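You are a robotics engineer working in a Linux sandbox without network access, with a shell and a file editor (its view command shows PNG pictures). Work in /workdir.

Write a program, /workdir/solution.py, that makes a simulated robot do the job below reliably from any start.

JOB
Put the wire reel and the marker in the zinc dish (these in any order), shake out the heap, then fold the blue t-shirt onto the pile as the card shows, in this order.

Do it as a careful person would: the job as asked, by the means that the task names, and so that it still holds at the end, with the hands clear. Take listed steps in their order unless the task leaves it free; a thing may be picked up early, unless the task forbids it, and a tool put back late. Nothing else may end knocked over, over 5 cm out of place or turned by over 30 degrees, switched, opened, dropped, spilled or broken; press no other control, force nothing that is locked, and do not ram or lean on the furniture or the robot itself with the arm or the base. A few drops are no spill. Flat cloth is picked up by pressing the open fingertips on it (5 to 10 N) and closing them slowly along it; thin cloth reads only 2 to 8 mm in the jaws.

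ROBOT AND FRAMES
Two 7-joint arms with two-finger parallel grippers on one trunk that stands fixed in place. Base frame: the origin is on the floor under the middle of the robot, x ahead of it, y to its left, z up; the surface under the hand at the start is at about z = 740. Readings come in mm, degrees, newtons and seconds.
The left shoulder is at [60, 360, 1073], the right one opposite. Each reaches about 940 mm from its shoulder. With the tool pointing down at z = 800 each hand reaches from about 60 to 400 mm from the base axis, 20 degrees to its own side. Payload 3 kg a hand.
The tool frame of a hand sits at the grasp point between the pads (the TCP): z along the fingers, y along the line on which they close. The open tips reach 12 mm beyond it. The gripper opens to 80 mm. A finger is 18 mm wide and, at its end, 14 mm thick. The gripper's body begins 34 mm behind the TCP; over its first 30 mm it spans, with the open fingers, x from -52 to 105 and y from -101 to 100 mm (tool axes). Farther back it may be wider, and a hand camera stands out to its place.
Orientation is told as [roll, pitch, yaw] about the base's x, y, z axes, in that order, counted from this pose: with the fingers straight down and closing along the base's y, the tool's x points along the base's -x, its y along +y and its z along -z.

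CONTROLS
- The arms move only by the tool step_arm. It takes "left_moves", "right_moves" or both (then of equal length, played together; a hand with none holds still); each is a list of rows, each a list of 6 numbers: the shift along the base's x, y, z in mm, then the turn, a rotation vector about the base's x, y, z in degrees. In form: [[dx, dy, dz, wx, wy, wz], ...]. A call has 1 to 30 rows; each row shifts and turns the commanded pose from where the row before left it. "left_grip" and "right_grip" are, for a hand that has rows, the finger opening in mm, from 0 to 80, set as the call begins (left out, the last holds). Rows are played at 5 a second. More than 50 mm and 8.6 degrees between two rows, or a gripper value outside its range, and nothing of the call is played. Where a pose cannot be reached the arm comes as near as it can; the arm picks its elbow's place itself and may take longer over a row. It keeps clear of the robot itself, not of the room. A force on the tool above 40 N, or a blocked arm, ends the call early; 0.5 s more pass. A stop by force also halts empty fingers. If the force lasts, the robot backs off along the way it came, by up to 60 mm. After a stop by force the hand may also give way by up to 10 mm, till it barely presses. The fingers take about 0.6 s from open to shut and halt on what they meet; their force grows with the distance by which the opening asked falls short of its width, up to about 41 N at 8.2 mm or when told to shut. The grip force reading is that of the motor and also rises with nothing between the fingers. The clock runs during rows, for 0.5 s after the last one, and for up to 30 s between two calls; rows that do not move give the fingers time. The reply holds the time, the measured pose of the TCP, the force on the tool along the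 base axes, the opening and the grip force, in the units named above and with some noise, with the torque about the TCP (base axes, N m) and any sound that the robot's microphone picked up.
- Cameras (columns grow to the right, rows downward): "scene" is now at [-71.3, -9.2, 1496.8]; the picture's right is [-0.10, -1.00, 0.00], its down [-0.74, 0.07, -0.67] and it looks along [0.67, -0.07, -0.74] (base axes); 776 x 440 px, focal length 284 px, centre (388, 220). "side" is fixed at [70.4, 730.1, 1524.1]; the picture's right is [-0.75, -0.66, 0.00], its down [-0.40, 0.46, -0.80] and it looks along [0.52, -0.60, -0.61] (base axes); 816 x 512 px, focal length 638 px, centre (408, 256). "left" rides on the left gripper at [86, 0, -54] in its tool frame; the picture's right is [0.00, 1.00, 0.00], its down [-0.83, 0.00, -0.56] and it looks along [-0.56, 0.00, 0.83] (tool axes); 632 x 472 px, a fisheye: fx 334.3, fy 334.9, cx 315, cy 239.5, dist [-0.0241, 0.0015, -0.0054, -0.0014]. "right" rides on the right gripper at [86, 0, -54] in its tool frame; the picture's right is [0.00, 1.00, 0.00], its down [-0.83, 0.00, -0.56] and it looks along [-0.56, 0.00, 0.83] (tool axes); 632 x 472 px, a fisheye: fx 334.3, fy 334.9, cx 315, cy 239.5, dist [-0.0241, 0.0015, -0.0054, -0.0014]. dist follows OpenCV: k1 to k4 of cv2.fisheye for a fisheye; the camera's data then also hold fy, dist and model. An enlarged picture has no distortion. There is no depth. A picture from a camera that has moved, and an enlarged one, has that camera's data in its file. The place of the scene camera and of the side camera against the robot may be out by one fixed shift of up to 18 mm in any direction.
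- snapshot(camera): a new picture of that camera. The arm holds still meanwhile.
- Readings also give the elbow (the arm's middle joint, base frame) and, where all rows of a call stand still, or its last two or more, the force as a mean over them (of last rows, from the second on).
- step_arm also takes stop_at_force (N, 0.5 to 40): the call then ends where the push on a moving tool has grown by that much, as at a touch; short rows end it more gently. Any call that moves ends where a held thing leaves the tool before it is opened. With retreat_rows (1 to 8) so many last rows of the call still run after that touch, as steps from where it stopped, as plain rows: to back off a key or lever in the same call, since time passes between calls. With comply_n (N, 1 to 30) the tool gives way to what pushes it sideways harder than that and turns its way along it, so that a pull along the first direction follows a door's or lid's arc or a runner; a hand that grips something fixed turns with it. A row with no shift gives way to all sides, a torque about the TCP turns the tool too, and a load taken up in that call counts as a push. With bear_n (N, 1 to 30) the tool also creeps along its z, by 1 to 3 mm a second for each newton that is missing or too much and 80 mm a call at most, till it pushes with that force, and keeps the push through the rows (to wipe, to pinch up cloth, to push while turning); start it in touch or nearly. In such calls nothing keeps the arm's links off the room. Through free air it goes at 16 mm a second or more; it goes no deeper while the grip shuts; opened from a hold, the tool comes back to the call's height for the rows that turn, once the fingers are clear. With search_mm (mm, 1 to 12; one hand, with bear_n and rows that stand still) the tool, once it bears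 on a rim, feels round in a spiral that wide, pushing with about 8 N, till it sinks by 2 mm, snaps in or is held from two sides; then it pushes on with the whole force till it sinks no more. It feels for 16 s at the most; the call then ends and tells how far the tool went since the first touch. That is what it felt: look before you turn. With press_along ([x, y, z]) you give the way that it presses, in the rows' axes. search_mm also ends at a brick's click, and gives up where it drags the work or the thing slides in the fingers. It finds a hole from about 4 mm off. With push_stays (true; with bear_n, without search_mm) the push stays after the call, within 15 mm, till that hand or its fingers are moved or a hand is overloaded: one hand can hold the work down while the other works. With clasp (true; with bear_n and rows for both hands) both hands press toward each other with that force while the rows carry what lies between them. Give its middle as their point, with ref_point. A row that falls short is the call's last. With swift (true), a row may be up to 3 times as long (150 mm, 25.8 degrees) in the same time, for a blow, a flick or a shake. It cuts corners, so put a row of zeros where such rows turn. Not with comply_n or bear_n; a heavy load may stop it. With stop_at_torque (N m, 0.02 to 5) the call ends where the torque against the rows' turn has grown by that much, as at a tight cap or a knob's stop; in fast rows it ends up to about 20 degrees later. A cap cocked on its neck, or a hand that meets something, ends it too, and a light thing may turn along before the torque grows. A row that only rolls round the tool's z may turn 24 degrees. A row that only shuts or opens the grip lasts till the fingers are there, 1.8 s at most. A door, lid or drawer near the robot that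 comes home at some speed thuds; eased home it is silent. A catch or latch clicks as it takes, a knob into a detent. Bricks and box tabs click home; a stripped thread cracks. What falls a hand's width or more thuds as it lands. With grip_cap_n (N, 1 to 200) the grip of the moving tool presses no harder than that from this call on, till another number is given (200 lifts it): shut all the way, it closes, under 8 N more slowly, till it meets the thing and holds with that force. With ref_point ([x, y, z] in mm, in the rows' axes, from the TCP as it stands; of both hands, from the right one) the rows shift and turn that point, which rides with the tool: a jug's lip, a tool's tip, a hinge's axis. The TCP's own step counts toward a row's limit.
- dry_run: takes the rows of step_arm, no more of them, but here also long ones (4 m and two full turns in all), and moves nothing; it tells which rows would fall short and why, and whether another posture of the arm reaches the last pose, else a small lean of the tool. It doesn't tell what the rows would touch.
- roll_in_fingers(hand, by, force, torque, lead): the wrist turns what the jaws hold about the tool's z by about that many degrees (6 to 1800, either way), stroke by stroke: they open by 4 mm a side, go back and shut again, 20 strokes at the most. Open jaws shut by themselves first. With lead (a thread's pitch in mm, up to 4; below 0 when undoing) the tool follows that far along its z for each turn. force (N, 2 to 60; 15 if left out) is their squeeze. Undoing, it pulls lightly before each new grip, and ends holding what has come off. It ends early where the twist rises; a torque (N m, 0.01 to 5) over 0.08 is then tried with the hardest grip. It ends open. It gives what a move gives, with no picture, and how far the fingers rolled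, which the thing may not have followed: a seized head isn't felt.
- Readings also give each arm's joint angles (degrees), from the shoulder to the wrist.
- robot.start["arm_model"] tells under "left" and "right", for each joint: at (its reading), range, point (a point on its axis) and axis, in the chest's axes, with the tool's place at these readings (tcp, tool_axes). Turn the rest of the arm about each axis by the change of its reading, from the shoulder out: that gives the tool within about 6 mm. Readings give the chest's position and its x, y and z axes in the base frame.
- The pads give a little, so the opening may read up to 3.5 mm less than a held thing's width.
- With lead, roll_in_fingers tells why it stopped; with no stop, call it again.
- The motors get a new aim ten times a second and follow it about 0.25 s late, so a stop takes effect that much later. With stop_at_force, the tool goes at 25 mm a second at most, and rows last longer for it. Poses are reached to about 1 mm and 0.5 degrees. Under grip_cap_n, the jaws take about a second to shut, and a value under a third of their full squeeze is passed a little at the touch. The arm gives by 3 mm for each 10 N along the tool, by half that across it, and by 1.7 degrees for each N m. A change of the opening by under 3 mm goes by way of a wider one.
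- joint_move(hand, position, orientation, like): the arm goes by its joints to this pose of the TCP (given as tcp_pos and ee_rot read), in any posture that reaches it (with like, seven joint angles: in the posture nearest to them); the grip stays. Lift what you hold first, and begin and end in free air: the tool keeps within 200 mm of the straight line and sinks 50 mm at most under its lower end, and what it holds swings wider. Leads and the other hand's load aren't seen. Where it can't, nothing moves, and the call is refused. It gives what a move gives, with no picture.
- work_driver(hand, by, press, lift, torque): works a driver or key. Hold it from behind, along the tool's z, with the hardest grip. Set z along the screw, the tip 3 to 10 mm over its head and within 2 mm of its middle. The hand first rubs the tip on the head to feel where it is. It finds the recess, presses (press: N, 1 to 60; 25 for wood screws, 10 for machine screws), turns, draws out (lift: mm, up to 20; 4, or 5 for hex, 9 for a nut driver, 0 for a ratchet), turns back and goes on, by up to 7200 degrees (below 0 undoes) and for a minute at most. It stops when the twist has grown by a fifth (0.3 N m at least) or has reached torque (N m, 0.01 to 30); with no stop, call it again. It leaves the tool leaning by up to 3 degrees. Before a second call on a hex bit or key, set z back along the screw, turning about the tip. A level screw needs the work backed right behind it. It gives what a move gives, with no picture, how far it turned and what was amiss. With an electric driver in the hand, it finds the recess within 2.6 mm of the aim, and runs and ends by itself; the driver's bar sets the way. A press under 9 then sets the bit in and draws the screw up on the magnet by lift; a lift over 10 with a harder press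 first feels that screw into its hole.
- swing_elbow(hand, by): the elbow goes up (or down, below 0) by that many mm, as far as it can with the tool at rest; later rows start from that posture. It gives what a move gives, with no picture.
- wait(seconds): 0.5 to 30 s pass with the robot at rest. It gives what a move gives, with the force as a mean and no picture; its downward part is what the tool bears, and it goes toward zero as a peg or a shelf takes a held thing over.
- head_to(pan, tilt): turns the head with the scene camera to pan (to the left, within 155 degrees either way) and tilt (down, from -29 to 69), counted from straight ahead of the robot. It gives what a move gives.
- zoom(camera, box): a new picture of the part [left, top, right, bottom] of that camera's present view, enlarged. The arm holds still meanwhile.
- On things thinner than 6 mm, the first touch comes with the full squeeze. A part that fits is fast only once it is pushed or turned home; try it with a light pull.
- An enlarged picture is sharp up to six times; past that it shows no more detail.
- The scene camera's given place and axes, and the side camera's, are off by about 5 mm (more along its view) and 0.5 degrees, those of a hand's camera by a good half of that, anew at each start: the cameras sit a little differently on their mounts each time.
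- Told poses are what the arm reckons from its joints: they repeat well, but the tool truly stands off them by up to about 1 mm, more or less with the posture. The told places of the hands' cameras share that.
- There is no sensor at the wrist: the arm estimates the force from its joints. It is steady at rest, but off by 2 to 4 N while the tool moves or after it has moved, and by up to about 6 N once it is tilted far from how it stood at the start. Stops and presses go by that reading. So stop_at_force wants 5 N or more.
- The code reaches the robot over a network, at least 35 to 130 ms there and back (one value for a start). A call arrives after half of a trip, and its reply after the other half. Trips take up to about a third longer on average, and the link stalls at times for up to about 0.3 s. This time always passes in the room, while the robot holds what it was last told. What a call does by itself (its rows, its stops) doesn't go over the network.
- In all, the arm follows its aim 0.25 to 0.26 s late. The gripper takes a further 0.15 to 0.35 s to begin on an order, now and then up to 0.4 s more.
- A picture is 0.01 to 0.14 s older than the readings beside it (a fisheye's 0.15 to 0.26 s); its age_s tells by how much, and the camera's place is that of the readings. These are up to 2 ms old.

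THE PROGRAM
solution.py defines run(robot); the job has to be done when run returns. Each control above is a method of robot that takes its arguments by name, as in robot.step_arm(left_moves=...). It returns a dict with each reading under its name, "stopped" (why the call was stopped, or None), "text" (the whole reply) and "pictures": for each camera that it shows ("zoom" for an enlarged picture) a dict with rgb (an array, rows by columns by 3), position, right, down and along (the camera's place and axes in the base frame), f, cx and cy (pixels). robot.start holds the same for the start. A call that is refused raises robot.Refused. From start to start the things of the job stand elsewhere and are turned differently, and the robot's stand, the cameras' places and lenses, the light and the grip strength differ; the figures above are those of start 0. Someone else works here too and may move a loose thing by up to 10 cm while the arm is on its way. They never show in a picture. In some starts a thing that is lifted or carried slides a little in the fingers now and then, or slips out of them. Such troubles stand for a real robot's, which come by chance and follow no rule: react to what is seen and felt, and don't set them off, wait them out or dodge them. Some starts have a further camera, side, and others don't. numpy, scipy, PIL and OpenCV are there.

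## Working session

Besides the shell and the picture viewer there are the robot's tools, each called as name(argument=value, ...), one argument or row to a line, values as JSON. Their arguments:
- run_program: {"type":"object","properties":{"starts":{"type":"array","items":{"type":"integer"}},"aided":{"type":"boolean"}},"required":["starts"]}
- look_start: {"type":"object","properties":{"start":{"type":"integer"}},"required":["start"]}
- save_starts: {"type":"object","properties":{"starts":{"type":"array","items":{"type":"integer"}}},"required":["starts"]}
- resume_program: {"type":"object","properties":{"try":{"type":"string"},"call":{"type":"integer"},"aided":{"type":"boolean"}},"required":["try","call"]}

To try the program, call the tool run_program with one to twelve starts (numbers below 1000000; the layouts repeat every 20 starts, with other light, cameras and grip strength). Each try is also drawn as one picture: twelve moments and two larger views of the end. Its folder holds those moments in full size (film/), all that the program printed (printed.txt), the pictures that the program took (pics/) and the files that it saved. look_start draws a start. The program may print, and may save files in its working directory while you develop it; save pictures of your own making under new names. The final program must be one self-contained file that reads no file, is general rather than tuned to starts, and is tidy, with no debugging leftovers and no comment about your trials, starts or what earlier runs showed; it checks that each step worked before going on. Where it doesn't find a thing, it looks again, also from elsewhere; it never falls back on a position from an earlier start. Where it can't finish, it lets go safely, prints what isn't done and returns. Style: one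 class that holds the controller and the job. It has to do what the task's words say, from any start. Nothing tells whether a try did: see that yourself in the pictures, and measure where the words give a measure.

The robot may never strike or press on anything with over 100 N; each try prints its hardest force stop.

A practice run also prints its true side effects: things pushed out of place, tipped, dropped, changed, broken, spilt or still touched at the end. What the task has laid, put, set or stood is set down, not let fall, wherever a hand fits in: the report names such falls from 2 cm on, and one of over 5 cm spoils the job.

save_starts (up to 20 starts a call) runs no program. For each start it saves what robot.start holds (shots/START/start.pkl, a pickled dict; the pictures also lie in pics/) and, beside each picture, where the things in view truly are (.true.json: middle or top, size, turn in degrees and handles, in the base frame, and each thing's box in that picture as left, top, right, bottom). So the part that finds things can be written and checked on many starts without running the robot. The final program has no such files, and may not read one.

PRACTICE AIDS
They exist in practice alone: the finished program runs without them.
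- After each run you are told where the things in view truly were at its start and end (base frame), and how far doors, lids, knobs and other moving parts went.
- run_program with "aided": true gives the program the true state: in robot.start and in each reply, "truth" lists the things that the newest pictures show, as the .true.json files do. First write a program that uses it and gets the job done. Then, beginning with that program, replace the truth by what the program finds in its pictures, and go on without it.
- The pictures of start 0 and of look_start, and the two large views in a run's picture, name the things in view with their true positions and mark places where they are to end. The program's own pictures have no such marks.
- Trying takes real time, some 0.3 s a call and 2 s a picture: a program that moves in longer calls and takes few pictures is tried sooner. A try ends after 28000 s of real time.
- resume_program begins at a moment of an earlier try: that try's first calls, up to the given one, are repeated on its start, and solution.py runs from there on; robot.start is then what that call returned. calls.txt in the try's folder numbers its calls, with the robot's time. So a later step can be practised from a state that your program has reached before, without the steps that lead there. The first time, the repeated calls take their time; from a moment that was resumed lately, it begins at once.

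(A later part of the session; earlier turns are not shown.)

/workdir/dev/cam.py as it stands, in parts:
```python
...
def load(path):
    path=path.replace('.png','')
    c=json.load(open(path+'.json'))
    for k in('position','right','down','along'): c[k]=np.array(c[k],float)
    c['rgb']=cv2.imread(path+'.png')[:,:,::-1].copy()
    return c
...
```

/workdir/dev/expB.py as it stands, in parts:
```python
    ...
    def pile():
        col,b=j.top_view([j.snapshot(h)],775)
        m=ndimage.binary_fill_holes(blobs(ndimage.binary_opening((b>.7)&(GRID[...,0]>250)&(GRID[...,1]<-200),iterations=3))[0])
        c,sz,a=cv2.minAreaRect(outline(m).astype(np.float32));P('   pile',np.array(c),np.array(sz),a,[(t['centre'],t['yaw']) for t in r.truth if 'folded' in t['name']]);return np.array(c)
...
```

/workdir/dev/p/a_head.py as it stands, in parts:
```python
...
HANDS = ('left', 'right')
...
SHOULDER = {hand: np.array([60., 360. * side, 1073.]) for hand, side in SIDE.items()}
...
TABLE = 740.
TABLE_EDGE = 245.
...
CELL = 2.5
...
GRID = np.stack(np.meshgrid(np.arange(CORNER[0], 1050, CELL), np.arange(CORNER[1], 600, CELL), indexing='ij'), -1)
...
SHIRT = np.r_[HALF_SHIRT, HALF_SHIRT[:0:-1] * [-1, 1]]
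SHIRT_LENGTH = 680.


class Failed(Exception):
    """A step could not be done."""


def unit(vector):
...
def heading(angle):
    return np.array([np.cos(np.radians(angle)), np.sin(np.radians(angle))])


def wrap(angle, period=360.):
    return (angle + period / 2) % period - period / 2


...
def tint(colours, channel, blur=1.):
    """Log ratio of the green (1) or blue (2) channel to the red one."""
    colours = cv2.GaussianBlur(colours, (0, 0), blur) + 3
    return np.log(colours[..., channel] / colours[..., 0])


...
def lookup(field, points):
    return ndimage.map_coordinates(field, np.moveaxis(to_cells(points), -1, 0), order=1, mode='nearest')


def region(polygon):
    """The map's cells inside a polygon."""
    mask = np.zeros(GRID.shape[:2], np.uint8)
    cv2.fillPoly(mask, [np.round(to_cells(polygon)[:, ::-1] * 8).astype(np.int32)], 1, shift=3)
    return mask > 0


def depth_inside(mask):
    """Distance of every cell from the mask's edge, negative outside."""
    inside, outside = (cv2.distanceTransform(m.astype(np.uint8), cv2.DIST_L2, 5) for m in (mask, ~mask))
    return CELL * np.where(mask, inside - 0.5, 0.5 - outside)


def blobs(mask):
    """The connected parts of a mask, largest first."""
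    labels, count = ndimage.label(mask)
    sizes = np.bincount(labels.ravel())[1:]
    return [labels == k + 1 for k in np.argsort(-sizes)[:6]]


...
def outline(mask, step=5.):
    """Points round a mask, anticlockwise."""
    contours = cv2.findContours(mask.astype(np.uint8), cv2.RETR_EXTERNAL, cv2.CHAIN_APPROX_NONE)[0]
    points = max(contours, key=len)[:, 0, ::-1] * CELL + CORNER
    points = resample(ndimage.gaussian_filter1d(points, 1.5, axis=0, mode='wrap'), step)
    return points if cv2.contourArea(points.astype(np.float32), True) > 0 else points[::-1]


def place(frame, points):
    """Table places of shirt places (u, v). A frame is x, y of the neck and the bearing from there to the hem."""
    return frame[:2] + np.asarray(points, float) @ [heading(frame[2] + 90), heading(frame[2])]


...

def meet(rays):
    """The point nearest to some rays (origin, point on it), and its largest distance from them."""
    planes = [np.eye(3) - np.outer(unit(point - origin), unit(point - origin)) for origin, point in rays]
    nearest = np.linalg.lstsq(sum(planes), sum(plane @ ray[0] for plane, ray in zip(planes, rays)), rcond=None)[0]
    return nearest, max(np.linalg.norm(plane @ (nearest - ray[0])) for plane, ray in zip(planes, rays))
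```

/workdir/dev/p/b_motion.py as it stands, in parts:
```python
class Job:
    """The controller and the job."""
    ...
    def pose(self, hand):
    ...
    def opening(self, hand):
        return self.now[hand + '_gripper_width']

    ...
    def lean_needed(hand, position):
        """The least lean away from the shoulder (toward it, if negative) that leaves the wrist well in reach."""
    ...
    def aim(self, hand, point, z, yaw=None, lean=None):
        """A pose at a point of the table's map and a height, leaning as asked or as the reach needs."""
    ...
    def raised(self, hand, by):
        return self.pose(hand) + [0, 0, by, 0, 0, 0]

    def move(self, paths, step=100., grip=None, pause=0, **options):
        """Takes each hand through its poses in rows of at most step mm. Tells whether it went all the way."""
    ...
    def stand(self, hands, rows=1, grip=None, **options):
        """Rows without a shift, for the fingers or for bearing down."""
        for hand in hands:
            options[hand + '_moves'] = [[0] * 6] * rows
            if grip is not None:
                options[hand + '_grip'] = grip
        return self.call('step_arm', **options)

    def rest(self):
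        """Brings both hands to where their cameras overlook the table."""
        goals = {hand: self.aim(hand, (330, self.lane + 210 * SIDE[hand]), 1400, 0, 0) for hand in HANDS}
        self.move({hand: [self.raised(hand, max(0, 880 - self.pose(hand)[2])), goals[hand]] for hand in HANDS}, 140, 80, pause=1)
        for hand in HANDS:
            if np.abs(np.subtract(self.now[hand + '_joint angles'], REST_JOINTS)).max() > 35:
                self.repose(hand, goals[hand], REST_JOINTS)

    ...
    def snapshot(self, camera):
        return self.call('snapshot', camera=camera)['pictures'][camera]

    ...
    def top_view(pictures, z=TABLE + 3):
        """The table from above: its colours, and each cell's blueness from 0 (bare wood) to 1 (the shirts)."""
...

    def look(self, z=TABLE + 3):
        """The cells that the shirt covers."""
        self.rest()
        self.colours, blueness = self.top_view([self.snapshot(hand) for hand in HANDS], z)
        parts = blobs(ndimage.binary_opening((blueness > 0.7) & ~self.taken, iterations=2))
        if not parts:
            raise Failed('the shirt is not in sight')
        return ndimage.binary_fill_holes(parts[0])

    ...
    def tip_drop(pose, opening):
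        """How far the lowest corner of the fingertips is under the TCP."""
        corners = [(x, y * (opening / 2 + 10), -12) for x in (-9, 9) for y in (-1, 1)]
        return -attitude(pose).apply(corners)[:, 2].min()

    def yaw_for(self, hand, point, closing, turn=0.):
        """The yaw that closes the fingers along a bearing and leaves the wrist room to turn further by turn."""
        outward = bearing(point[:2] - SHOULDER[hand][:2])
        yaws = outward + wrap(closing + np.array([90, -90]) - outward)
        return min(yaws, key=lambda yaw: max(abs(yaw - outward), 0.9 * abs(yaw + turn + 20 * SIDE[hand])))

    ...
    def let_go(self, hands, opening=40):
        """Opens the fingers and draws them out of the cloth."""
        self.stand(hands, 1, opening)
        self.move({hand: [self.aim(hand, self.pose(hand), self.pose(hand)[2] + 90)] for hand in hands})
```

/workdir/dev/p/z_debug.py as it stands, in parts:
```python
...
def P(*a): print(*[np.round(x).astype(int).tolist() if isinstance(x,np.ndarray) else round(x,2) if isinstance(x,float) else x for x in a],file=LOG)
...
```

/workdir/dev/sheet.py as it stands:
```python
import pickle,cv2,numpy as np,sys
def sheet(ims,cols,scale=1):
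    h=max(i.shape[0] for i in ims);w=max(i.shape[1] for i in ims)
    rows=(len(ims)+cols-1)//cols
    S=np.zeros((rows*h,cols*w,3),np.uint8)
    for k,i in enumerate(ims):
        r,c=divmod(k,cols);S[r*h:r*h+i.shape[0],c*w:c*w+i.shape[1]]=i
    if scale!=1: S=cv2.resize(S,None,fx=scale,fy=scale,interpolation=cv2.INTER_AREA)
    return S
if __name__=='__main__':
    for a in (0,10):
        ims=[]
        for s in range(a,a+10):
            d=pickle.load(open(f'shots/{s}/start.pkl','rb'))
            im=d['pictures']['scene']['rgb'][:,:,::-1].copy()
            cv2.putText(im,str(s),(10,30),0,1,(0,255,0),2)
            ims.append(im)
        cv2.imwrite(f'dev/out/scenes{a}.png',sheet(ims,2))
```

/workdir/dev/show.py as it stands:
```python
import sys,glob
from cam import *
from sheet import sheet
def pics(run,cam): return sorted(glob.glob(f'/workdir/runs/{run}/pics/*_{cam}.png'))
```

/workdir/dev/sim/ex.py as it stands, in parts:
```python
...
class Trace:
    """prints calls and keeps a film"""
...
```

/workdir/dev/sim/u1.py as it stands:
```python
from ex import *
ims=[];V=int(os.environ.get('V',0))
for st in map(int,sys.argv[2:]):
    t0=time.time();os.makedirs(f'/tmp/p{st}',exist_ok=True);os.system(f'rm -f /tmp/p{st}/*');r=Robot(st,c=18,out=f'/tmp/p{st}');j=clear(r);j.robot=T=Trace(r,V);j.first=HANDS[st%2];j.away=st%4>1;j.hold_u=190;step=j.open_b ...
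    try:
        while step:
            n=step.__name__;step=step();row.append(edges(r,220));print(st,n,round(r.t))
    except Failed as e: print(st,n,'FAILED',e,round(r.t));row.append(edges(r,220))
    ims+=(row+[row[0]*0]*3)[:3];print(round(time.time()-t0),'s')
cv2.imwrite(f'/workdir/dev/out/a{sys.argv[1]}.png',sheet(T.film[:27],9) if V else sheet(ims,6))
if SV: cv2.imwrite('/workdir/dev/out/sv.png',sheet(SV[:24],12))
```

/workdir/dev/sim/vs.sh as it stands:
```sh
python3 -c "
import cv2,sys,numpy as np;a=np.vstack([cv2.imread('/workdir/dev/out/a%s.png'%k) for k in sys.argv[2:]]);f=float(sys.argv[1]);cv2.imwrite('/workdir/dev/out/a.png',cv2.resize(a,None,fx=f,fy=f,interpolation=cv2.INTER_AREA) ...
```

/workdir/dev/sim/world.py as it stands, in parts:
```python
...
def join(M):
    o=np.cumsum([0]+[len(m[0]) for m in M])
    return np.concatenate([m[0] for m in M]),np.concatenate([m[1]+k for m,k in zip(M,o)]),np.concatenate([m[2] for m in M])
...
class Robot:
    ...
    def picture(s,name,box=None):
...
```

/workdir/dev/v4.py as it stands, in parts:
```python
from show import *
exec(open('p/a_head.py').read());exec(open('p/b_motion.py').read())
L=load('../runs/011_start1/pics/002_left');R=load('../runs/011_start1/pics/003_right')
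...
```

```bash
cd /workdir/dev; cat cam.py | head -60; cat v6.py; cat expB.py; ls ../runs/012_start0/pics | head -20; cat ../shots/1/pics/000_scene.true.json | head -c 1800
```

```text
import json,cv2,numpy as np
def load(path):
    path=path.replace('.png','')
    c=json.load(open(path+'.json'))
    for k in('position','right','down','along'): c[k]=np.array(c[k],float)
    c['rgb']=cv2.imread(path+'.png')[:,:,::-1].copy()
    return c
def project(c,P):
    d=np.asarray(P,float)-c['position']
    x,y,z=d@c['right'],d@c['down'],d@c['along']
    if c.get('model')=='fisheye':
        r=np.hypot(x,y)+1e-9;t=np.arctan2(r,z);k=c['dist'];t2=t*t
        td=t*(1+t2*(k[0]+t2*(k[1]+t2*(k[2]+t2*k[3]))))
        td=np.where(t>1.3,9,td)
        return np.stack([c['cx']+c['f']*td*x/r,c['cy']+c['fy']*td*y/r],-1)
    z=np.maximum(z,1e-3)
    return np.stack([c['cx']+c['f']*x/z,c['cy']+c['f']*y/z],-1)
def rays(c,uv):
    uv=np.asarray(uv,float)
    a=(uv[...,0]-c['cx'])/c['f'];b=(uv[...,1]-c['cy'])/c.get('fy',c['f'])
    if c.get('model')=='fisheye':
        td=np.hypot(a,b)+1e-9;t=td.copy();k=c['dist']
        for _ in range(8):
            t2=t*t;t=td/(1+t2*(k[0]+t2*(k[1]+t2*(k[2]+t2*k[3]))))
        s=np.sin(t)/td;v=np.stack([a*s,b*s,np.cos(t)],-1)
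    else:
        v=np.stack([a,b,np.ones_like(a)],-1);v/=np.linalg.norm(v,axis=-1,keepdims=True)
    return v@np.stack([c['right'],c['down'],c['along']])
def onplane(c,uv,z=740):
    r=rays(c,uv);return c['position']+r*((z-c['position'][2])/r[...,2])[...,None]
def top(c,x0=200,x1=1100,y0=-900,y1=700,res=2,z=740,grid=True):
    xs=np.arange(x1,x0,-res);ys=np.arange(y1,y0,-res)
    X,Y=np.meshgrid(xs,ys,indexing='ij')
    uv=project(c,np.stack([X,Y,np.full(X.shape,z)],-1)).astype(np.float32)
    im=cv2.remap(c['rgb'],uv[...,0],uv[...,1],cv2.INTER_LINEAR)[:,:,::-1].copy()
    if grid:
        for x in range(int(np.ceil(x0/100))*100,int(x1),100):
            r=int((x1-x)/res);cv2.putText(im,str(x),(2,r+4),0,.4,(0,255,0),1)
            for y in range(int(np.ceil(y0/100))*100,int(y1),100):
                q=int((y1-y)/res);cv2.drawMarker(im,(q,r),(0,255,0),0,5,1)
        for y in range(int(np.ceil(y0/100))*100,int(y1),100):
            cv2.putText(im,str(y),(int((y1-y)/res)-14,12),0,.4,(0,255,0),1)
    return im
from show import *
a=load(pics('007_start1','scene')[2]);b=load(pics('007_start1','side')[1]);c=load(pics('007_start1','right')[1])
print(a['position'],b['position'],c['position'],c['along'],pics('007_start1','right')[1])
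cv2.imwrite('out/a.png',sheet([(255*(x['rgb'][:,:,::-1]/255.)**.7).astype(np.uint8) for x in(a,b)],2))
def run(robot):
    r=Spy(robot);j=Job(r);st=KEY[tuple(robot.start['left_tcp_pos'])];h='right'
    j.rest();j.snapshot('left')
    def pile():
        col,b=j.top_view([j.snapshot(h)],775)
        m=ndimage.binary_fill_holes(blobs(ndimage.binary_opening((b>.7)&(GRID[...,0]>250)&(GRID[...,1]<-200),iterations=3))[0])
        c,sz,a=cv2.minAreaRect(outline(m).astype(np.float32));P('   pile',np.array(c),np.array(sz),a,[(t['centre'],t['yaw']) for t in r.truth if 'folded' in t['name']]);return np.array(c)
    c=pile()
    for dx,dy in((-170,0),(170,0),(0,137)):
        j.move({h:[j.aim(h,c+[dx+50,dy],1130,0,(-30,0))]},140,60);j.snapshot(h)
    if st==1:
        def dry(tag,poses):
            k={}
            for h,q in poses.items():
                a=j.pose(h);m=j.aim(h,q,950,q[3]);W=np.r_[np.linspace(a,m,6),np.linspace(m,q,4)[1:]]
                k[h+'_moves']=[[*(b-a)[:3],*(attitude(b)*attitude(a).inv()).as_rotvec(degrees=True)] for a,b in zip(W,W[1:])];k[h+'_moves']=np.array(k[h+'_moves']).tolist()
            P(tag,*poses.values());P(r.r.dry_run(**k)['text'][:500])
        j.rest()
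        dry('hem',{h:j.aim(h,(865,80*SIDE[h]),756,-90*SIDE[h]) for h in HANDS})
        dry('hem start',{h:j.aim(h,(930,200*SIDE[h]),1350,-90*SIDE[h]) for h in HANDS})
        dry('near',{h:j.aim(h,(250,200*SIDE[h]),760,-90*SIDE[h]) for h in HANDS})
        dry('near hem',{h:j.aim(h,(250,80*SIDE[h]),780,-90*SIDE[h]) for h in HANDS})
        for far in HANDS:
            s=SIDE[far];near=OTHER[far]
            j.move({far:[j.aim(far,(700,300*s),1050,0),j.aim(far,(860,235*s),800,0,24)],near:[j.aim(near,(330,0),1100,40*s),j.aim(near,(330,100*s),1000,60*s,25)]})
            j.move({near:[j.aim(near,(390,345*s),900,60*s,26),j.aim(near,(390,345*s),830,60*s,26)]});j.snapshot('scene');j.rest()
    over=lambda c:j.aim(h,c+[20,0],1250,0,(-20,0))
    j.move({h:[over(c)]});c=pile()
    bear,lean,step,dy={0:(15,15,10,-40),1:(10,25,10,-40),2:(15,25,10,-40),3:(20,15,10,-40),4:(15,20,20,-40),5:(10,20,20,-40),6:(20,25,20,0),7:(15,20,20,0),8:(12,35,15,0),9:(8,35,15,0),10:(25,10,15,-40),11:(15,20,40,-40)}[st]
    P(bear,lean,step,dy);yaw=-90 if lean<30 else 90
    p=j.aim(h,c[:2]+[0,dy],802,yaw,(0,-lean));j.move({h:[j.aim(h,p+[0,40,0,0,0,0],950,yaw,(0,-lean)),p]},grip=78);j.stand([h],5,bear_n=bear)
    j.move({h:[j.pose(h)+[0,160,0,0,0,0]]},step,bear_n=bear)
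    j.move({h:[j.raised(h,120),over(c+[0,100])]});c=pile()
    y=c[1]+140+40;p=j.aim(h,(c[0],y),768,90,(0,-40));j.move({h:[j.aim(h,p,950,90,(0,-40)),p]})
    j.move({h:[p-[0,90,0,0,0,0]]},15);j.move({h:[p,j.raised(h,150),over(c)]});pile()
000_left.json
000_left.png
000_right.json
000_right.png
000_scene.json
000_scene.png
000_side.json
000_side.png
002_left.json
002_left.png
003_right.json
003_right.png
005_right.json
005_right.png
008_right.json
008_right.png
010_right.json
010_right.png
012_right.json
012_right.png
{"time_s": 0.0, "things": [{"name": "wire reel", "centre": [412.0, 139.0, 754.0], "size": [48.0, 48.0, 28.0], "yaw": 101.0, "tilt": 0, "foot_top_z": [740.0, 768.0], "box": [329, 269, 347, 289]}, {"name": "odds dish", "top": [763.0, -525.0, 744.0], "size": [164.0, 134.0], "yaw": -90.0}, {"name": "marker", "centre": [460.0, -288.0, 749.0], "size": [111.0, 18.0, 18.0], "yaw": 57.0, "tilt": 0, "foot_top_z": [740.0, 758.0], "box": [466, 256, 504, 278]}, {"name": "blue t-shirt", "centre": [496.0, -53.0, 784.0], "corners": [[420.0, 10.0, 802.0], [425.0, -143.0, 743.0], [640.0, -119.0, 747.0], [567.0, 55.0, 750.0]], "top_z": 884.0, "own_corners": [[503.0, -147.0, 743.0], [477.0, -43.0, 742.0], [621.0, -134.0, 752.0], [436.0, -122.0, 741.0]], "lies_open": 0.12, "neck": [527.0, 56.0, 744.0], "box": [368, 218, 439, 285]}, {"name": "red towel", "centre": [677.0, 470.0, 760.0], "corners": [[583.0, 419.0, 755.0], [717.0, 396.0, 752.0], [772.0, 552.0, 755.0], [640.0, 545.0, 748.0]], "top_z": 797.0, "own_corners": [[639.0, 465.0, 741.0], [599.0, 400.0, 762.0], [626.0, 426.0, 772.0], [707.0, 592.0, 741.0]], "lies_open": 0.25, "box": [221, 193, 278, 237]}]}
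```

```bash
cd /workdir/dev; cat > v7.py <<'E'
import sys;sys.path.insert(0,'sim')
from cam import load
import glob,cv2,numpy as np
from sheet import sheet
src=''.join(open(f).read() for f in sorted(glob.glob('/workdir/dev/p/[a-y]_*.py')));P=print;exec(src)
ims=[]
for st in(0,1,4,5):
    pics=[load(f'/workdir/runs/012_start{st}/pics/{n}') for n in('002_left','003_right')]
    col,b=Job.top_view(pics,750)
    ims.append((255*(col[::-1,::-1,::-1]/255)**.75).astype(np.uint8))
cv2.imwrite('out/a.png',sheet(ims,2))
E
python3 v7.py; python3 - <<'E'
import json
for s in range(20):
    T={t['name']:t for t in json.load(open(f'/workdir/shots/{s}/pics/000_scene.true.json'))['things']}
    g=lambda n,k='centre':[int(v) for v in T[n][k]][:2] if n in T else None
    print(s,g('wire reel'),g('marker'),T.get('marker',{}).get('yaw'),g('odds dish','top'),g('blue t-shirt'),[n for n in T if n not in('wire reel','marker','odds dish','blue t-shirt','red towel')])
E
```

```text
0 [384, 66] [492, -398] 52.0 [763, -625] [496, -153] ['clamp strap', 'wing nut', 'bent rod']
1 [412, 139] [460, -288] 57.0 [763, -525] [496, -53] []
2 [415, 139] [479, -296] 60.0 [763, -525] [541, -36] []
3 [459, 185] [465, -300] 72.0 [763, -525] [541, -36] ['bent rod', 'clamp strap', 'wing nut', 'rod board']
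4 [457, -33] [430, -502] 76.0 [763, -725] [496, -253] ['bent rod', 'clamp strap', 'wing nut']
5 [431, 153] [397, -280] 59.0 [763, -525] [541, -36] []
6 [363, 177] [487, -293] 109.0 [763, -525] [541, -36] ['bent rod', 'clamp strap', 'wing nut']
7 [416, 174] [474, -283] 51.0 [763, -525] [496, -53] ['bent rod']
8 [414, 55] [478, -376] 88.0 [763, -625] [496, -153] []
9 [401, 88] [470, -398] 102.0 [763, -625] [496, -153] []
10 [439, 192] [451, -275] 87.0 [763, -525] [541, -36] []
11 [433, 191] [488, -290] 52.0 [763, -525] [496, -53] []
12 [459, 167] [354, -293] 67.0 [763, -525] [541, -37] ['bent rod', 'clamp strap', 'wing nut', 'rod board']
13 [390, 163] [420, -293] 107.0 [763, -525] [496, -53] []
14 [379, 191] [440, -271] 65.0 [763, -525] [496, -53] ['clamp strap', 'wing nut', 'bent rod']
15 [453, 192] [376, -295] 79.0 [763, -525] [496, -53] []
16 [401, 55] [476, -401] 100.0 [763, -625] [541, -136] ['bent rod']
17 [447, 187] [446, -284] 93.0 [763, -525] [496, -53] []
18 [386, 72] [469, -391] 72.0 [763, -625] [541, -136] []
19 [455, 153] [390, -286] 77.0 [765, -510] [496, -53] []
```

View /workdir/dev/out/a.png

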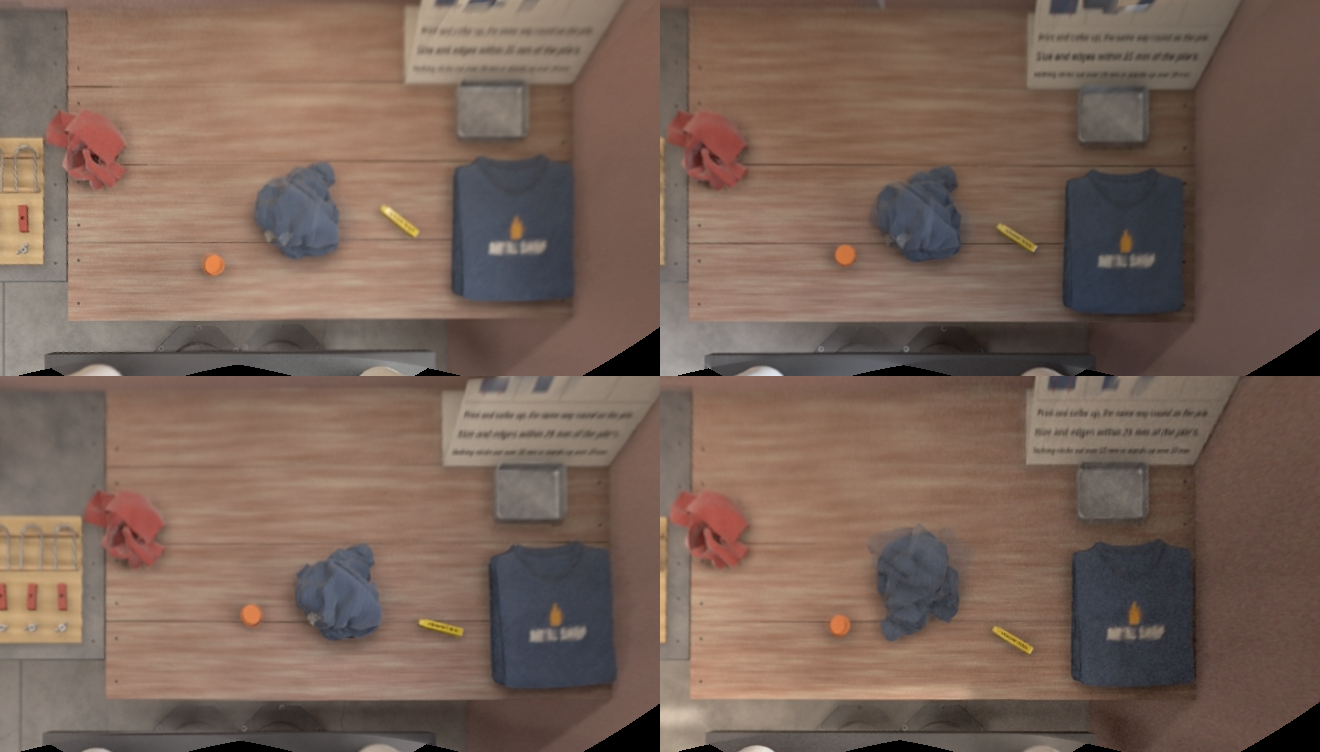

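```bash
cd /workdir/dev; python3 - <<'E'
s=open('p/a_head.py').read()
s=s.replace('''SHIRT_LENGTH = 680.
''','''SHIRT_LENGTH = 680.
DISH_SIZE = np.array([164., 134.])
PILE_SIZE, PILE_TOP = np.array([362., 278.]), 779.

# For each loose thing: its size from above, half its height, its green tint against the wood, its place across the dish.
THINGS = {'wire reel': ((48, 48), 14, -0.45, 29), 'marker': ((111, 18), 9, 0.1, -27)}
''')
s=s.replace('''def place(frame, points):''','''def rectangle(mask):
    """Middle, size (long side first) and bearing of the long side of the smallest rectangle round a mask."""
    middle, size, angle = cv2.minAreaRect(outline(mask, 2.5).astype(np.float32))
    return np.array(middle), np.sort(size)[::-1], wrap(angle + 90 * (size[0] < size[1]), 180)


def box(middle, size, angle):
    """The corners of a rectangle."""
    return middle + np.array([(1, 1), (-1, 1), (-1, -1), (1, -1)]) * size / 2 @ [heading(angle), heading(angle + 90)]


def place(frame, points):''')
s=s.replace('''def meet(rays):''','''def find_dish(blueness):
    """Middle and bearing of the long side of the grey rectangle that stands out best from the wood, or None."""
    grey = np.interp(blueness, [0.08, 0.25, 0.7, 0.85], [0, 1, 1, 0]) * (GRID[..., 0] > TABLE_EDGE + 20)
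    offsets = np.stack(np.mgrid[-56:57, -56:57], -1) * CELL
    best = (0.45, None)
    for angle in range(0, 180, 5):
        beyond = (np.abs(offsets @ np.transpose([heading(angle), heading(angle + 90)])) - DISH_SIZE / 2 - 4).max(-1)
        inside, ring = (beyond <= 0) & (beyond > -40), (beyond > 0) & (beyond < 22)
        score = cv2.filter2D(grey.astype(np.float32), -1, inside / inside.sum() - ring / ring.sum())
        best = max(best, (score.max(), (GRID[np.unravel_index(score.argmax(), score.shape)], angle)), key=lambda entry: entry[0])
    return best[1]


def find_thing(name, colours, blueness):
    """The rectangle round a loose thing in a top view, or None."""
    size, _, hue, _ = THINGS[name]
    wood = (np.abs(blueness) < 0.12) & (colours.min(-1) > 10)
    green, blue = (tint(colours, channel, 0.6) for channel in (1, 2))
    green, blue = green - np.median(green[wood]), blue - np.median(blue[wood])
    vivid = (blue - green < -0.33) & (np.abs(green - hue) < 0.26) & (GRID[..., 0] > TABLE_EDGE) & (GRID[..., 1] < 480)
    parts = [part for part in blobs(ndimage.binary_opening(ndimage.binary_closing(vivid, iterations=3))) if part.sum() > 50]
    fits = [(np.abs(rectangle(part)[1] - size).sum() / 40 + abs(np.median(green[part]) - hue) / 0.25, rectangle(part)) for part in parts]
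    return min([fit for fit in fits if fit[0] < 2], key=lambda fit: fit[0], default=(0, None))[1]


def meet(rays):''')
open('p/a_head.py','w').write(s)
E
cat > v7.py <<'E'
import sys;sys.path.insert(0,'sim')
from cam import load
import glob,cv2,json,numpy as np,time
from sheet import sheet
src=''.join(open(f).read() for f in sorted(glob.glob('/workdir/dev/p/[a-y]_*.py')));P=print;exec(src)
I=lambda v:np.round(v).astype(int).tolist()
for st in(0,1,2,3,4,5,6,8,9,11):
    T={t['name']:t for t in json.load(open(f'/workdir/shots/{st}/pics/000_scene.true.json'))['things']}
    pics=[load(f'/workdir/runs/012_start{st}/pics/{n}') for n in('002_left','003_right')]
    t0=time.time();d=find_dish(Job.top_view(pics,753)[1]);o=[st,'dish',I(d[0]-T['odds dish']['top'][:2]),d[1],round(time.time()-t0,1)]
    for n in THINGS:
        z=740+THINGS[n][1];R=[find_thing(n,*Job.top_view([p],z)) for p in pics]
        o+=[n[:3]]+[(I(r[0]-T[n]['centre'][:2]),I(r[1]),I(wrap(r[2]-T[n]['yaw'],180))) if r else None for r in R]
        if all(R): o+=[I(meet([(p['position'],np.r_[r[0],z]) for p,r in zip(pics,R)])[0]-T[n]['centre'])]
    print(*o)
E
python3 v7.py
```

```text
0 dish [0, -2] 90 0.4 wir ([-1, -1], [46, 40], 61) ([5, 1], [50, 43], -12) [1, 0, 3] mar ([-3, -2], [117, 32], 0) ([4, -2], [111, 26], 0) [0, -1, 2]
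1 dish [180, 1122] 0 0.4 wir ([-4, -3], [45, 42], 79) ([-5, -3], [46, 39], -88) [-4, -3, -1] mar ([-6, -4], [116, 30], 1) ([-4, -2], [105, 24], 0) [-6, -2, 3]
2 dish [-410, 1122] 0 0.4 wir ([-3, 2], [48, 44], 68) ([-7, 2], [54, 45], -18) [-5, 2, 1] mar ([-3, 1], [117, 30], 1) ([-7, 3], [112, 25], 1) [-6, 3, 2]
3 dish [-410, 1122] 0 0.4 wir ([-5, 0], [42, 35], 86) ([-2, 12], [49, 38], -31) [-9, 1, 18] mar ([-3, -4], [120, 28], 1) ([-3, 2], [113, 25], 2) [-6, 3, 10]
4 dish [-13, 2] 90 0.4 wir ([-8, 5], [47, 37], 37) ([-10, 3], [47, 41], -58) [-8, 4, -4] mar ([-7, 10], [120, 29], 0) ([-10, -2], [114, 26], -1) [-3, -11, -21]
5 dish [-410, 1122] 0 0.4 wir ([-10, -4], [46, 41], -85) ([-6, 3], [48, 37], -5) [-11, -3, 11] mar ([-11, -3], [118, 30], 0) ([-7, -2], [113, 25], -1) [-9, -2, 1]
6 dish [-410, 1122] 0 0.4 wir ([-6, -2], [47, 43], -88) ([-1, 2], [49, 44], 13) [-5, -1, 5] mar ([-7, -3], [120, 24], 0) ([-3, 1], [111, 24], -1) [-8, 2, 8]
8 dish [-3, -5] 90 0.4 wir ([-2, 3], [46, 35], 61) ([4, -6], [46, 38], -1) [5, -1, -15] mar ([-2, 2], [121, 28], 2) ([2, -5], [113, 25], 2) [4, -8, -11]
9 dish [-426, 1138] 90 0.4 wir ([-6, -2], [47, 40], 35) ([1, -2], [48, 39], -39) [-3, -2, 1] mar ([-5, -7], [122, 24], -1) ([2, -4], [114, 24], 0) [-3, -2, 7]
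11 dish [-410, 1122] 0 0.4 wir ([-6, 2], [44, 35], -53) ([1, 1], [49, 39], 17) [-2, 1, -2] mar ([-7, 0], [115, 31], 1) ([-1, -1], [111, 24], 0) [-4, -1, 0]
```

```bash
cd /workdir/dev; python3 - <<'E'
s=open('p/a_head.py').read()
s=s.replace('''    best = (0.45, None)
''','''    in_reach = (np.linalg.norm(GRID - SHOULDER['right'][:2], axis=-1) < 880) & (GRID[..., 0] > TABLE_EDGE + 60)
    best = (0.45, None)
''').replace("ring / ring.sum())\n","ring / ring.sum()) * in_reach\n")
s=s.replace('''def find_thing(''','''def find_pile(blueness):
    """The rectangle round the blue patch that is most like a folded shirt, or None."""
    parts = [ndimage.binary_fill_holes(part) for part in blobs(ndimage.binary_opening((blueness > 0.7) & (GRID[..., 0] > TABLE_EDGE), iterations=3))]
    fits = [(np.abs(rectangle(part)[1] / PILE_SIZE - 1).sum() + 2 * abs(part.sum() * CELL ** 2 / PILE_SIZE.prod() - 0.95), rectangle(part)) for part in parts]
    return min([fit for fit in fits if fit[0] < 0.7], key=lambda fit: fit[0], default=(0, None))[1]


def find_thing(''')
open('p/a_head.py','w').write(s)
s=open('p/b_motion.py').read()
s=s.replace('''    def look(self, z=TABLE + 3):
        """The cells that the shirt covers."""
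        self.rest()
        self.colours, blueness = self.top_view([self.snapshot(hand) for hand in HANDS], z)
''','''    def overlook(self):
        self.rest()
        return [self.snapshot(hand) for hand in HANDS]

    def peek(self, hand, point, z, yaw=0.):
        """A picture from close above a point, in which the fingers do not hide it."""
        self.move({hand: [self.aim(hand, point[:2] + (86 - 0.3 * (z + 54 - TABLE)) * heading(yaw), z, yaw)]}, 140, pause=1)
        return self.snapshot(hand)

    def search(self, what, finder):
        """What a finder makes of the hands' pictures, taken from further places till it finds something."""
        for point in (None, (480, -380), (600, 50), (650, -560)):
            found = finder(self.overlook() if point is None else [self.peek('right', np.array(point), 1220)])
            if found is not None:
                return found
        raise Failed(f'the {what} was not found')

    def look(self, z=TABLE + 3):
        """The cells that the shirt covers."""
        self.colours, blueness = self.top_view(self.overlook(), z)
''')
s=s.replace('''        self.move({hand: [self.raised(hand, max(0, 880 - self.pose(hand)[2])), goals[hand]] for hand in HANDS}, 140, 80, pause=1)
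''','''        if any(np.abs(self.pose(hand) - goals[hand]).max() > 8 or self.opening(hand) < 75 for hand in HANDS):
            self.move({hand: [self.raised(hand, max(0, 880 - self.pose(hand)[2])), goals[hand]] for hand in HANDS}, 140, 80, pause=1)
''')
open('p/b_motion.py','w').write(s)
E
cat > p/c_things.py <<'E'

    # ---- clearing the table ----

    def locate(self, name, pictures):
        """Where a loose thing is, and the bearing of its long side, or None."""
        z = TABLE + THINGS[name][1]
        sightings = [(picture['position'], find_thing(name, *self.top_view([picture], z))) for picture in pictures]
        sightings = [(origin, found) for origin, found in sightings if found]
        if not sightings:
            return None
        point, miss = meet([(origin, np.r_[found[0], z]) for origin, found in sightings])
        if len(sightings) < 2 or miss > 20 or point[2] < z + 30:
            point = np.r_[sightings[-1][1][0], z]
        return point, sightings[-1][1][2]

    def pick(self, name, point, angle):
        """Takes a loose thing with the right hand, after a close look from where it is about to reach down."""
        width = THINGS[name][0][1]
        for _ in range(4):
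            yaw = self.yaw_for('right', point, angle + 90) if THINGS[name][0][0] > width else 0.
            self.move({'right': [self.aim('right', point, 1000, yaw)]}, 140, 80)
            found = find_thing(name, *self.top_view([self.peek('right', point, point[2] + 150, yaw)], point[2] + 5))
            if found is None:
                return False
            shift, point, angle = np.linalg.norm(found[0] - point[:2]), np.r_[found[0], point[2]], found[2]
            if shift < 25:
                break
        yaw = self.yaw_for('right', point, angle + 90) if THINGS[name][0][0] > width else 0.
        goal = self.aim('right', point, point[2], yaw)
        goal[2] += self.tip_drop(goal, 80) + 3 - THINGS[name][1]
        self.move({'right': [goal + [0, 0, 70, 0, 0, 0], goal + [0, 0, 32, 0, 0, 0]]}, 60)
        self.move({'right': [goal]}, 8, stop_at_force=10)
        if self.pose('right')[2] < goal[2] + 8:
            self.stand(['right'], 1, 0)
        if width - 22 < self.opening('right') < width + 12 and self.opening('right') > 8:
            return True
        self.let_go(['right'], 80)
        return False

    def put_in_dish(self, name, dish):
        """Carries the held thing to the dish and sets it down on the floor of it."""
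        grasp, held = self.pose('right'), self.opening('right')

        def in_hand():
            return self.opening('right') > held - 8

        def spot():
            return dish[0] + THINGS[name][3] * heading(wrap(dish[1] + 90, 180))

        yaw = self.yaw_for('right', dish[0], dish[1] + 90 * (THINGS[name][0][0] > THINGS[name][0][1]))
        self.move({'right': [self.aim('right', grasp, max(950, grasp[2] + 80)), self.aim('right', dish[0] - [60, 0], 950, 0)]}, 60)
        if in_hand():
            close = find_dish(self.top_view([self.peek('right', dish[0], 930)], TABLE + 13)[1])
            dish = close if close and np.linalg.norm(close[0] - dish[0]) < 130 else dish
            goal = self.aim('right', spot(), grasp[2], yaw, max(8, self.lean_needed('right', np.r_[spot(), TABLE])))
            self.move({'right': [goal + [0, 0, 110, 0, 0, 0], goal + [0, 0, 36, 0, 0, 0]]}, 50)
        if in_hand():
            self.move({'right': [goal]}, 6, stop_at_force=6)
        self.let_go(['right'], min(80, held + 13) if in_hand() else 80)

    def clear_table(self):
        """Puts the loose things in the dish, till all of them are seen there."""
        for _ in range(8):
            dish = self.search('dish', lambda pictures: find_dish(self.top_view(pictures, TABLE + 13)[1]))
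            pictures = self.overlook()
            for name in THINGS:
                point, angle = self.locate(name, pictures) or self.search(name, lambda others: self.locate(name, others))
                P('   thing', name, point, angle, dish[0], dish[1])
                if lookup(depth_inside(region(box(dish[0], DISH_SIZE, dish[1]))), [point[:2]])[0] < 0:
                    if self.pick(name, point, angle):
                        self.put_in_dish(name, dish)
                    break
            else:
                return dish
        raise Failed('the reel and the marker are not both in the dish')

    def survey(self, dish):
        """Notes where the pile is, and lays the lane for the shirt clear of it."""
        self.pile = self.search('pile', lambda pictures: find_pile(self.top_view(pictures, PILE_TOP - 8)[1]))
        self.lane = np.clip(box(*self.pile)[:, 1].max() + 515, -70, 0)
        behind_dish = (GRID[..., 0] > 830) & (GRID[..., 1] < dish[0][1] + 230)
        self.taken |= region(box(self.pile[0], self.pile[1] + 40, self.pile[2])) | region(box(dish[0], DISH_SIZE + 30, dish[1])) | behind_dish
E
cat >> v7.py <<'E'
    p=find_pile(Job.top_view(pics,771)[1]);print('   pile',I(p[0]),I(p[1]),I(p[2]))
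E
python3 v7.py | cut -c1-44; cat > sim/c1.py <<'E'
from ex import *
for st in map(int,sys.argv[1:]):
    r=Robot(st,c=18);j=Job(r);j.robot=Trace(r,1);j.survey(j.clear_table());print(r.score(),r.notes,r.t,j.lane,j.pile,r.pile)
E
cd sim; python3 c1.py 0
```

```text
0 dish [0, -2] 90 0.5 wir ([-1, -1], [46, 40
   pile [467, -669] [340, 290] 0
1 dish [-10, -8] 90 0.5 wir ([-4, -3], [45, 
   pile [436, -548] [342, 285] 0
2 dish [-16, 5] 90 0.5 wir ([-3, 2], [48, 44
   pile [459, -565] [343, 283] 1
3 dish [-6, -2] 90 0.4 wir ([-5, 0], [42, 35
   pile [463, -569] [346, 288] 0
4 dish [-13, 2] 90 0.4 wir ([-8, 5], [47, 37
   pile [441, -761] [343, 294] 3
5 dish [-16, -2] 90 0.4 wir ([-10, -4], [46,
   pile [448, -571] [346, 290] 1
6 dish [-13, 2] 90 0.5 wir ([-6, -2], [47, 4
   pile [463, -568] [341, 285] 0
8 dish [-3, -5] 90 0.5 wir ([-2, 3], [46, 35
   pile [467, -669] [344, 290] 0
9 dish [-6, 0] 90 0.5 wir ([-6, -2], [47, 40
   pile [454, -665] [342, 290] 0
11 dish [-6, 0] 90 0.4 wir ([-6, 2], [44, 35
   pile [462, -570] [345, 285] 0
#1 2 rest<overlook l:330,210,1400 r:330,-210,1400
   thing wire reel [388, 66, 754] 62.8 [762, -628] 90
#6 3 pick<clear_table r:388,65,1000
#7 5 peek<pick r:408,65,904
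#9 6 pick<clear_table r:387,64,787
#10 8 pick<clear_table r:387,64,755
#11 9 pick<clear_table r:387,64,755
#12 13 put_in_dish<clear_table r:703,-628,950
#13 14 peek<put_in_dish r:775,-628,930
#15 15 put_in_dish<clear_table r:792,-628,791
#16 17 put_in_dish<clear_table r:792,-628,755
#17 18 let_go<put_in_dish r:792,-628,755 set wire reel fall -4
#18 19 let_go<put_in_dish r:792,-628,845
#19 22 rest<overlook l:330,210,1400 r:330,-210,1400
#22 23 peek<search r:406,-380,1220
#24 24 rest<overlook l:330,210,1400 r:330,-210,1400
   thing wire reel [797, -635, 754] -35.4 [762, -628] 90
   thing marker [495, -400, 749] 51.6 [762, -628] 90
#27 26 pick<clear_table r:495,-400,1000
#28 27 peek<pick r:508,-383,899
#30 28 pick<clear_table r:495,-398,787
#31 30 pick<clear_table r:495,-398,755
#32 31 pick<clear_table r:495,-398,755
#33 34 put_in_dish<clear_table r:703,-628,950
#34 35 peek<put_in_dish r:775,-628,930
#36 37 put_in_dish<clear_table r:736,-628,791
#37 39 put_in_dish<clear_table r:736,-628,755
#38 40 let_go<put_in_dish r:736,-628,755 set marker fall -4
#39 41 let_go<put_in_dish r:736,-628,845
#40 43 rest<overlook l:330,210,1400 r:330,-210,1400
#43 45 peek<search r:406,-380,1220
#45 46 rest<overlook l:330,210,1400 r:330,-210,1400
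   thing wire reel [797, -635, 754] -40.8 [918, -485] 0
#48 48 pick<clear_table r:797,-635,1000
#49 49 peek<pick r:817,-635,904
#51 52 rest<overlook l:330,210,1400 r:330,-210,1400
#54 53 peek<search r:406,-380,1220
#56 55 rest<overlook l:330,210,1400 r:330,-210,1400
   thing wire reel [797, -635, 754] -39.6 [918, -485] 0
#59 57 pick<clear_table r:797,-635,1000
#60 58 peek<pick r:818,-635,904
#62 60 rest<overlook l:330,210,1400 r:330,-210,1400
#65 62 peek<search r:406,-380,1220
#67 63 rest<overlook l:330,210,1400 r:330,-210,1400
   thing wire reel [797, -636, 754] -38.9 [918, -485] 0
#70 65 pick<clear_table r:797,-636,1000
#71 66 peek<pick r:818,-636,904
#73 69 rest<overlook l:330,210,1400 r:330,-210,1400
#76 70 peek<search r:406,-380,1220
#78 72 rest<overlook l:330,210,1400 r:330,-210,1400
   thing wire reel [797, -636, 754] -37.0 [918, -485] 0
#81 74 pick<clear_table r:797,-636,1000
#82 75 peek<pick r:818,-636,904
#84 77 rest<overlook l:330,210,1400 r:330,-210,1400
#87 79 peek<search r:406,-380,1220
#89 80 rest<overlook l:330,210,1400 r:330,-210,1400
   thing wire reel [797, -636, 754] -38.6 [918, -485] 0
#92 82 pick<clear_table r:797,-636,1000
#93 84 peek<pick r:818,-636,904
#95 86 rest<overlook l:330,210,1400 r:330,-210,1400
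#98 87 peek<search r:406,-380,1220
#100 89 rest<overlook l:330,210,1400 r:330,-210,1400
   thing wire reel [797, -635, 754] -36.8 [918, -485] 0
#103 91 pick<clear_table r:797,-635,1000
#104 92 peek<pick r:818,-635,904Traceback (most recent call last):
  File "/workdir/dev/sim/c1.py", line 3, in <module>
    r=Robot(st,c=18);j=Job(r);j.robot=Trace(r,1);j.survey(j.clear_table());print(r.score(),r.notes,r.t,j.lane,j.pile,r.pile)
                                                          ~~~~~~~~~~~~~^^
  File "/tmp/job_all.py", line 534, in clear_table
    raise Failed('the reel and the marker are not both in the dish')
job.Failed: the reel and the marker are not both in the dish
```

```bash
cd /workdir/dev; python3 - <<'E'
s=open('p/a_head.py').read()
s=s.replace('''    grey = np.interp(blueness, [0.08, 0.25, 0.7, 0.85], [0, 1, 1, 0]) * (GRID[..., 0] > TABLE_EDGE + 20)
''','''    grey = np.interp(blueness, [0.08, 0.25, 0.7, 0.85], [0, 1, 1, 0])
    grey[ndimage.binary_dilation(blueness < -0.5, iterations=4)] = 0.8
''').replace("axis=-1) < 880) & (GRID[..., 0] > TABLE_EDGE + 60)","axis=-1) < 860) & (np.abs(GRID[..., 0] - 575) < 265)")
open('p/a_head.py','w').write(s)
E
python3 v7.py | cut -c1-24|grep dish; cd sim; python3 c1.py 0 4 | grep -v '^#'; OMP_NUM_THREADS=1 python3 u1.py 1 0 1 2 > /tmp/o1 & cd /workdir/dev/sim; OMP_NUM_THREADS=1 python3 u1.py 2 3 5 6 >/tmp/o2; wait; cat /tmp/o1 /tmp/o2 | cut -c1-170; sh vs.sh 0.8 1 2
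```

```text
0 dish [0, -2] 90 0.4 wi
1 dish [-10, -8] 90 0.4 
2 dish [-16, 5] 90 0.4 w
3 dish [-6, -2] 90 0.4 w
4 dish [-13, 2] 90 0.5 w
5 dish [-16, -2] 90 0.5 
6 dish [-13, 2] 90 0.5 w
8 dish [-3, -5] 90 0.5 w
9 dish [-6, 0] 90 0.5 wi
11 dish [-6, 0] 90 0.5 w
   thing wire reel [388, 66, 754] 62.8 [762, -628] 90
   thing wire reel [797, -635, 754] -35.4 [762, -628] 90
   thing marker [495, -400, 749] 51.6 [762, -628] 90
   thing wire reel [797, -635, 754] -35.4 [762, -628] 90
   thing marker [746, -633, 749] -88.5 [762, -628] 90
{'far': -44, 'near': -108, 'left': 473, 'right': -540, 'top': 103, 'printup': -0.4, 'neck': [16.0, 457.0], 'indish': [True, True]} ['set wire reel fall -4', 'set marker fall -4'] 40.953600000000016 0.0 (array([ 472.08837891, -659.26269531]), array([363.9637146 , 299.95159912]), 0.8270513415336609) [ 472.57837745 -659.54699237  760.        ]
   thing wire reel [460, -27, 754] 41.7 [762, -715] 90
   thing wire reel [801, -715, 754] -41.9 [762, -715] 90
   thing marker [433, -498, 749] 76.0 [762, -715] 90
   thing wire reel [801, -714, 754] -45.4 [762, -715] 90
   thing marker [745, -720, 749] -89.8 [762, -715] 90
{'far': -55, 'near': -97, 'left': 482, 'right': -547, 'top': 103, 'printup': -0.1, 'neck': [-2.0, 526.0], 'indish': [True, True]} ['set wire reel fall -0', 'set marker fall -4'] 41.75999999999993 -70.0 (array([ 473.4151001, -756.5100708]), array([362.79190063, 304.58340454]), -0.5389251708984375) [ 472.08881029 -767.6015024   760.        ]
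0 open_by_collar 64
0 open_by_hem 105
   collar [-238, 89, 46] 5.0 308
   collar [-246, -118, 45] 5.0 309
   collar [-249, -116, 46] 5.0 313
0 open_by_shoulders FAILED the shoulders could not be pinched 137
24 s
1 open_by_collar 165
1 open_by_hem FAILED the hem does not lie open 167
39 s
2 open_by_collar 47
2 open_by_hem 80
   collar [57, -111, 45] 188.30756 199
   collar [57, -110, 44] 186.92467 200
   collar [57, -111, 44] 186.44879 194
2 open_by_shoulders FAILED the shoulders could not be pinched 109
23 s
3 open_by_collar FAILED the collar was not found 324
78 s
5 open_by_collar 180
5 open_by_hem 199
   collar [-230, 383, 269] 5.0 740
   collar [-240, 169, 288] 5.0 736
   collar [-71, -486, 125] 5.0 737
#177 230 pinch<pinch_pair l:41,-314,760 r:-272,-529,760 right hand out of reach: row 4 short by 99 mm at [  29. -370. 1140.] q[-147.  -72.    4.  152.    1.  114.  -61.]
5 open_by_shoulders FAILED the shoulders could not be pinched 233
44 s
6 open_by_collar 77
6 open_by_hem 95
   collar [-61, -67, -81] 5.0 0
   collar [-63, -68, -80] 5.0 0
   collar [-70, -23, -78] 5.0 0
6 open_by_shoulders FAILED the shoulders could not be pinched 130
23 s
```

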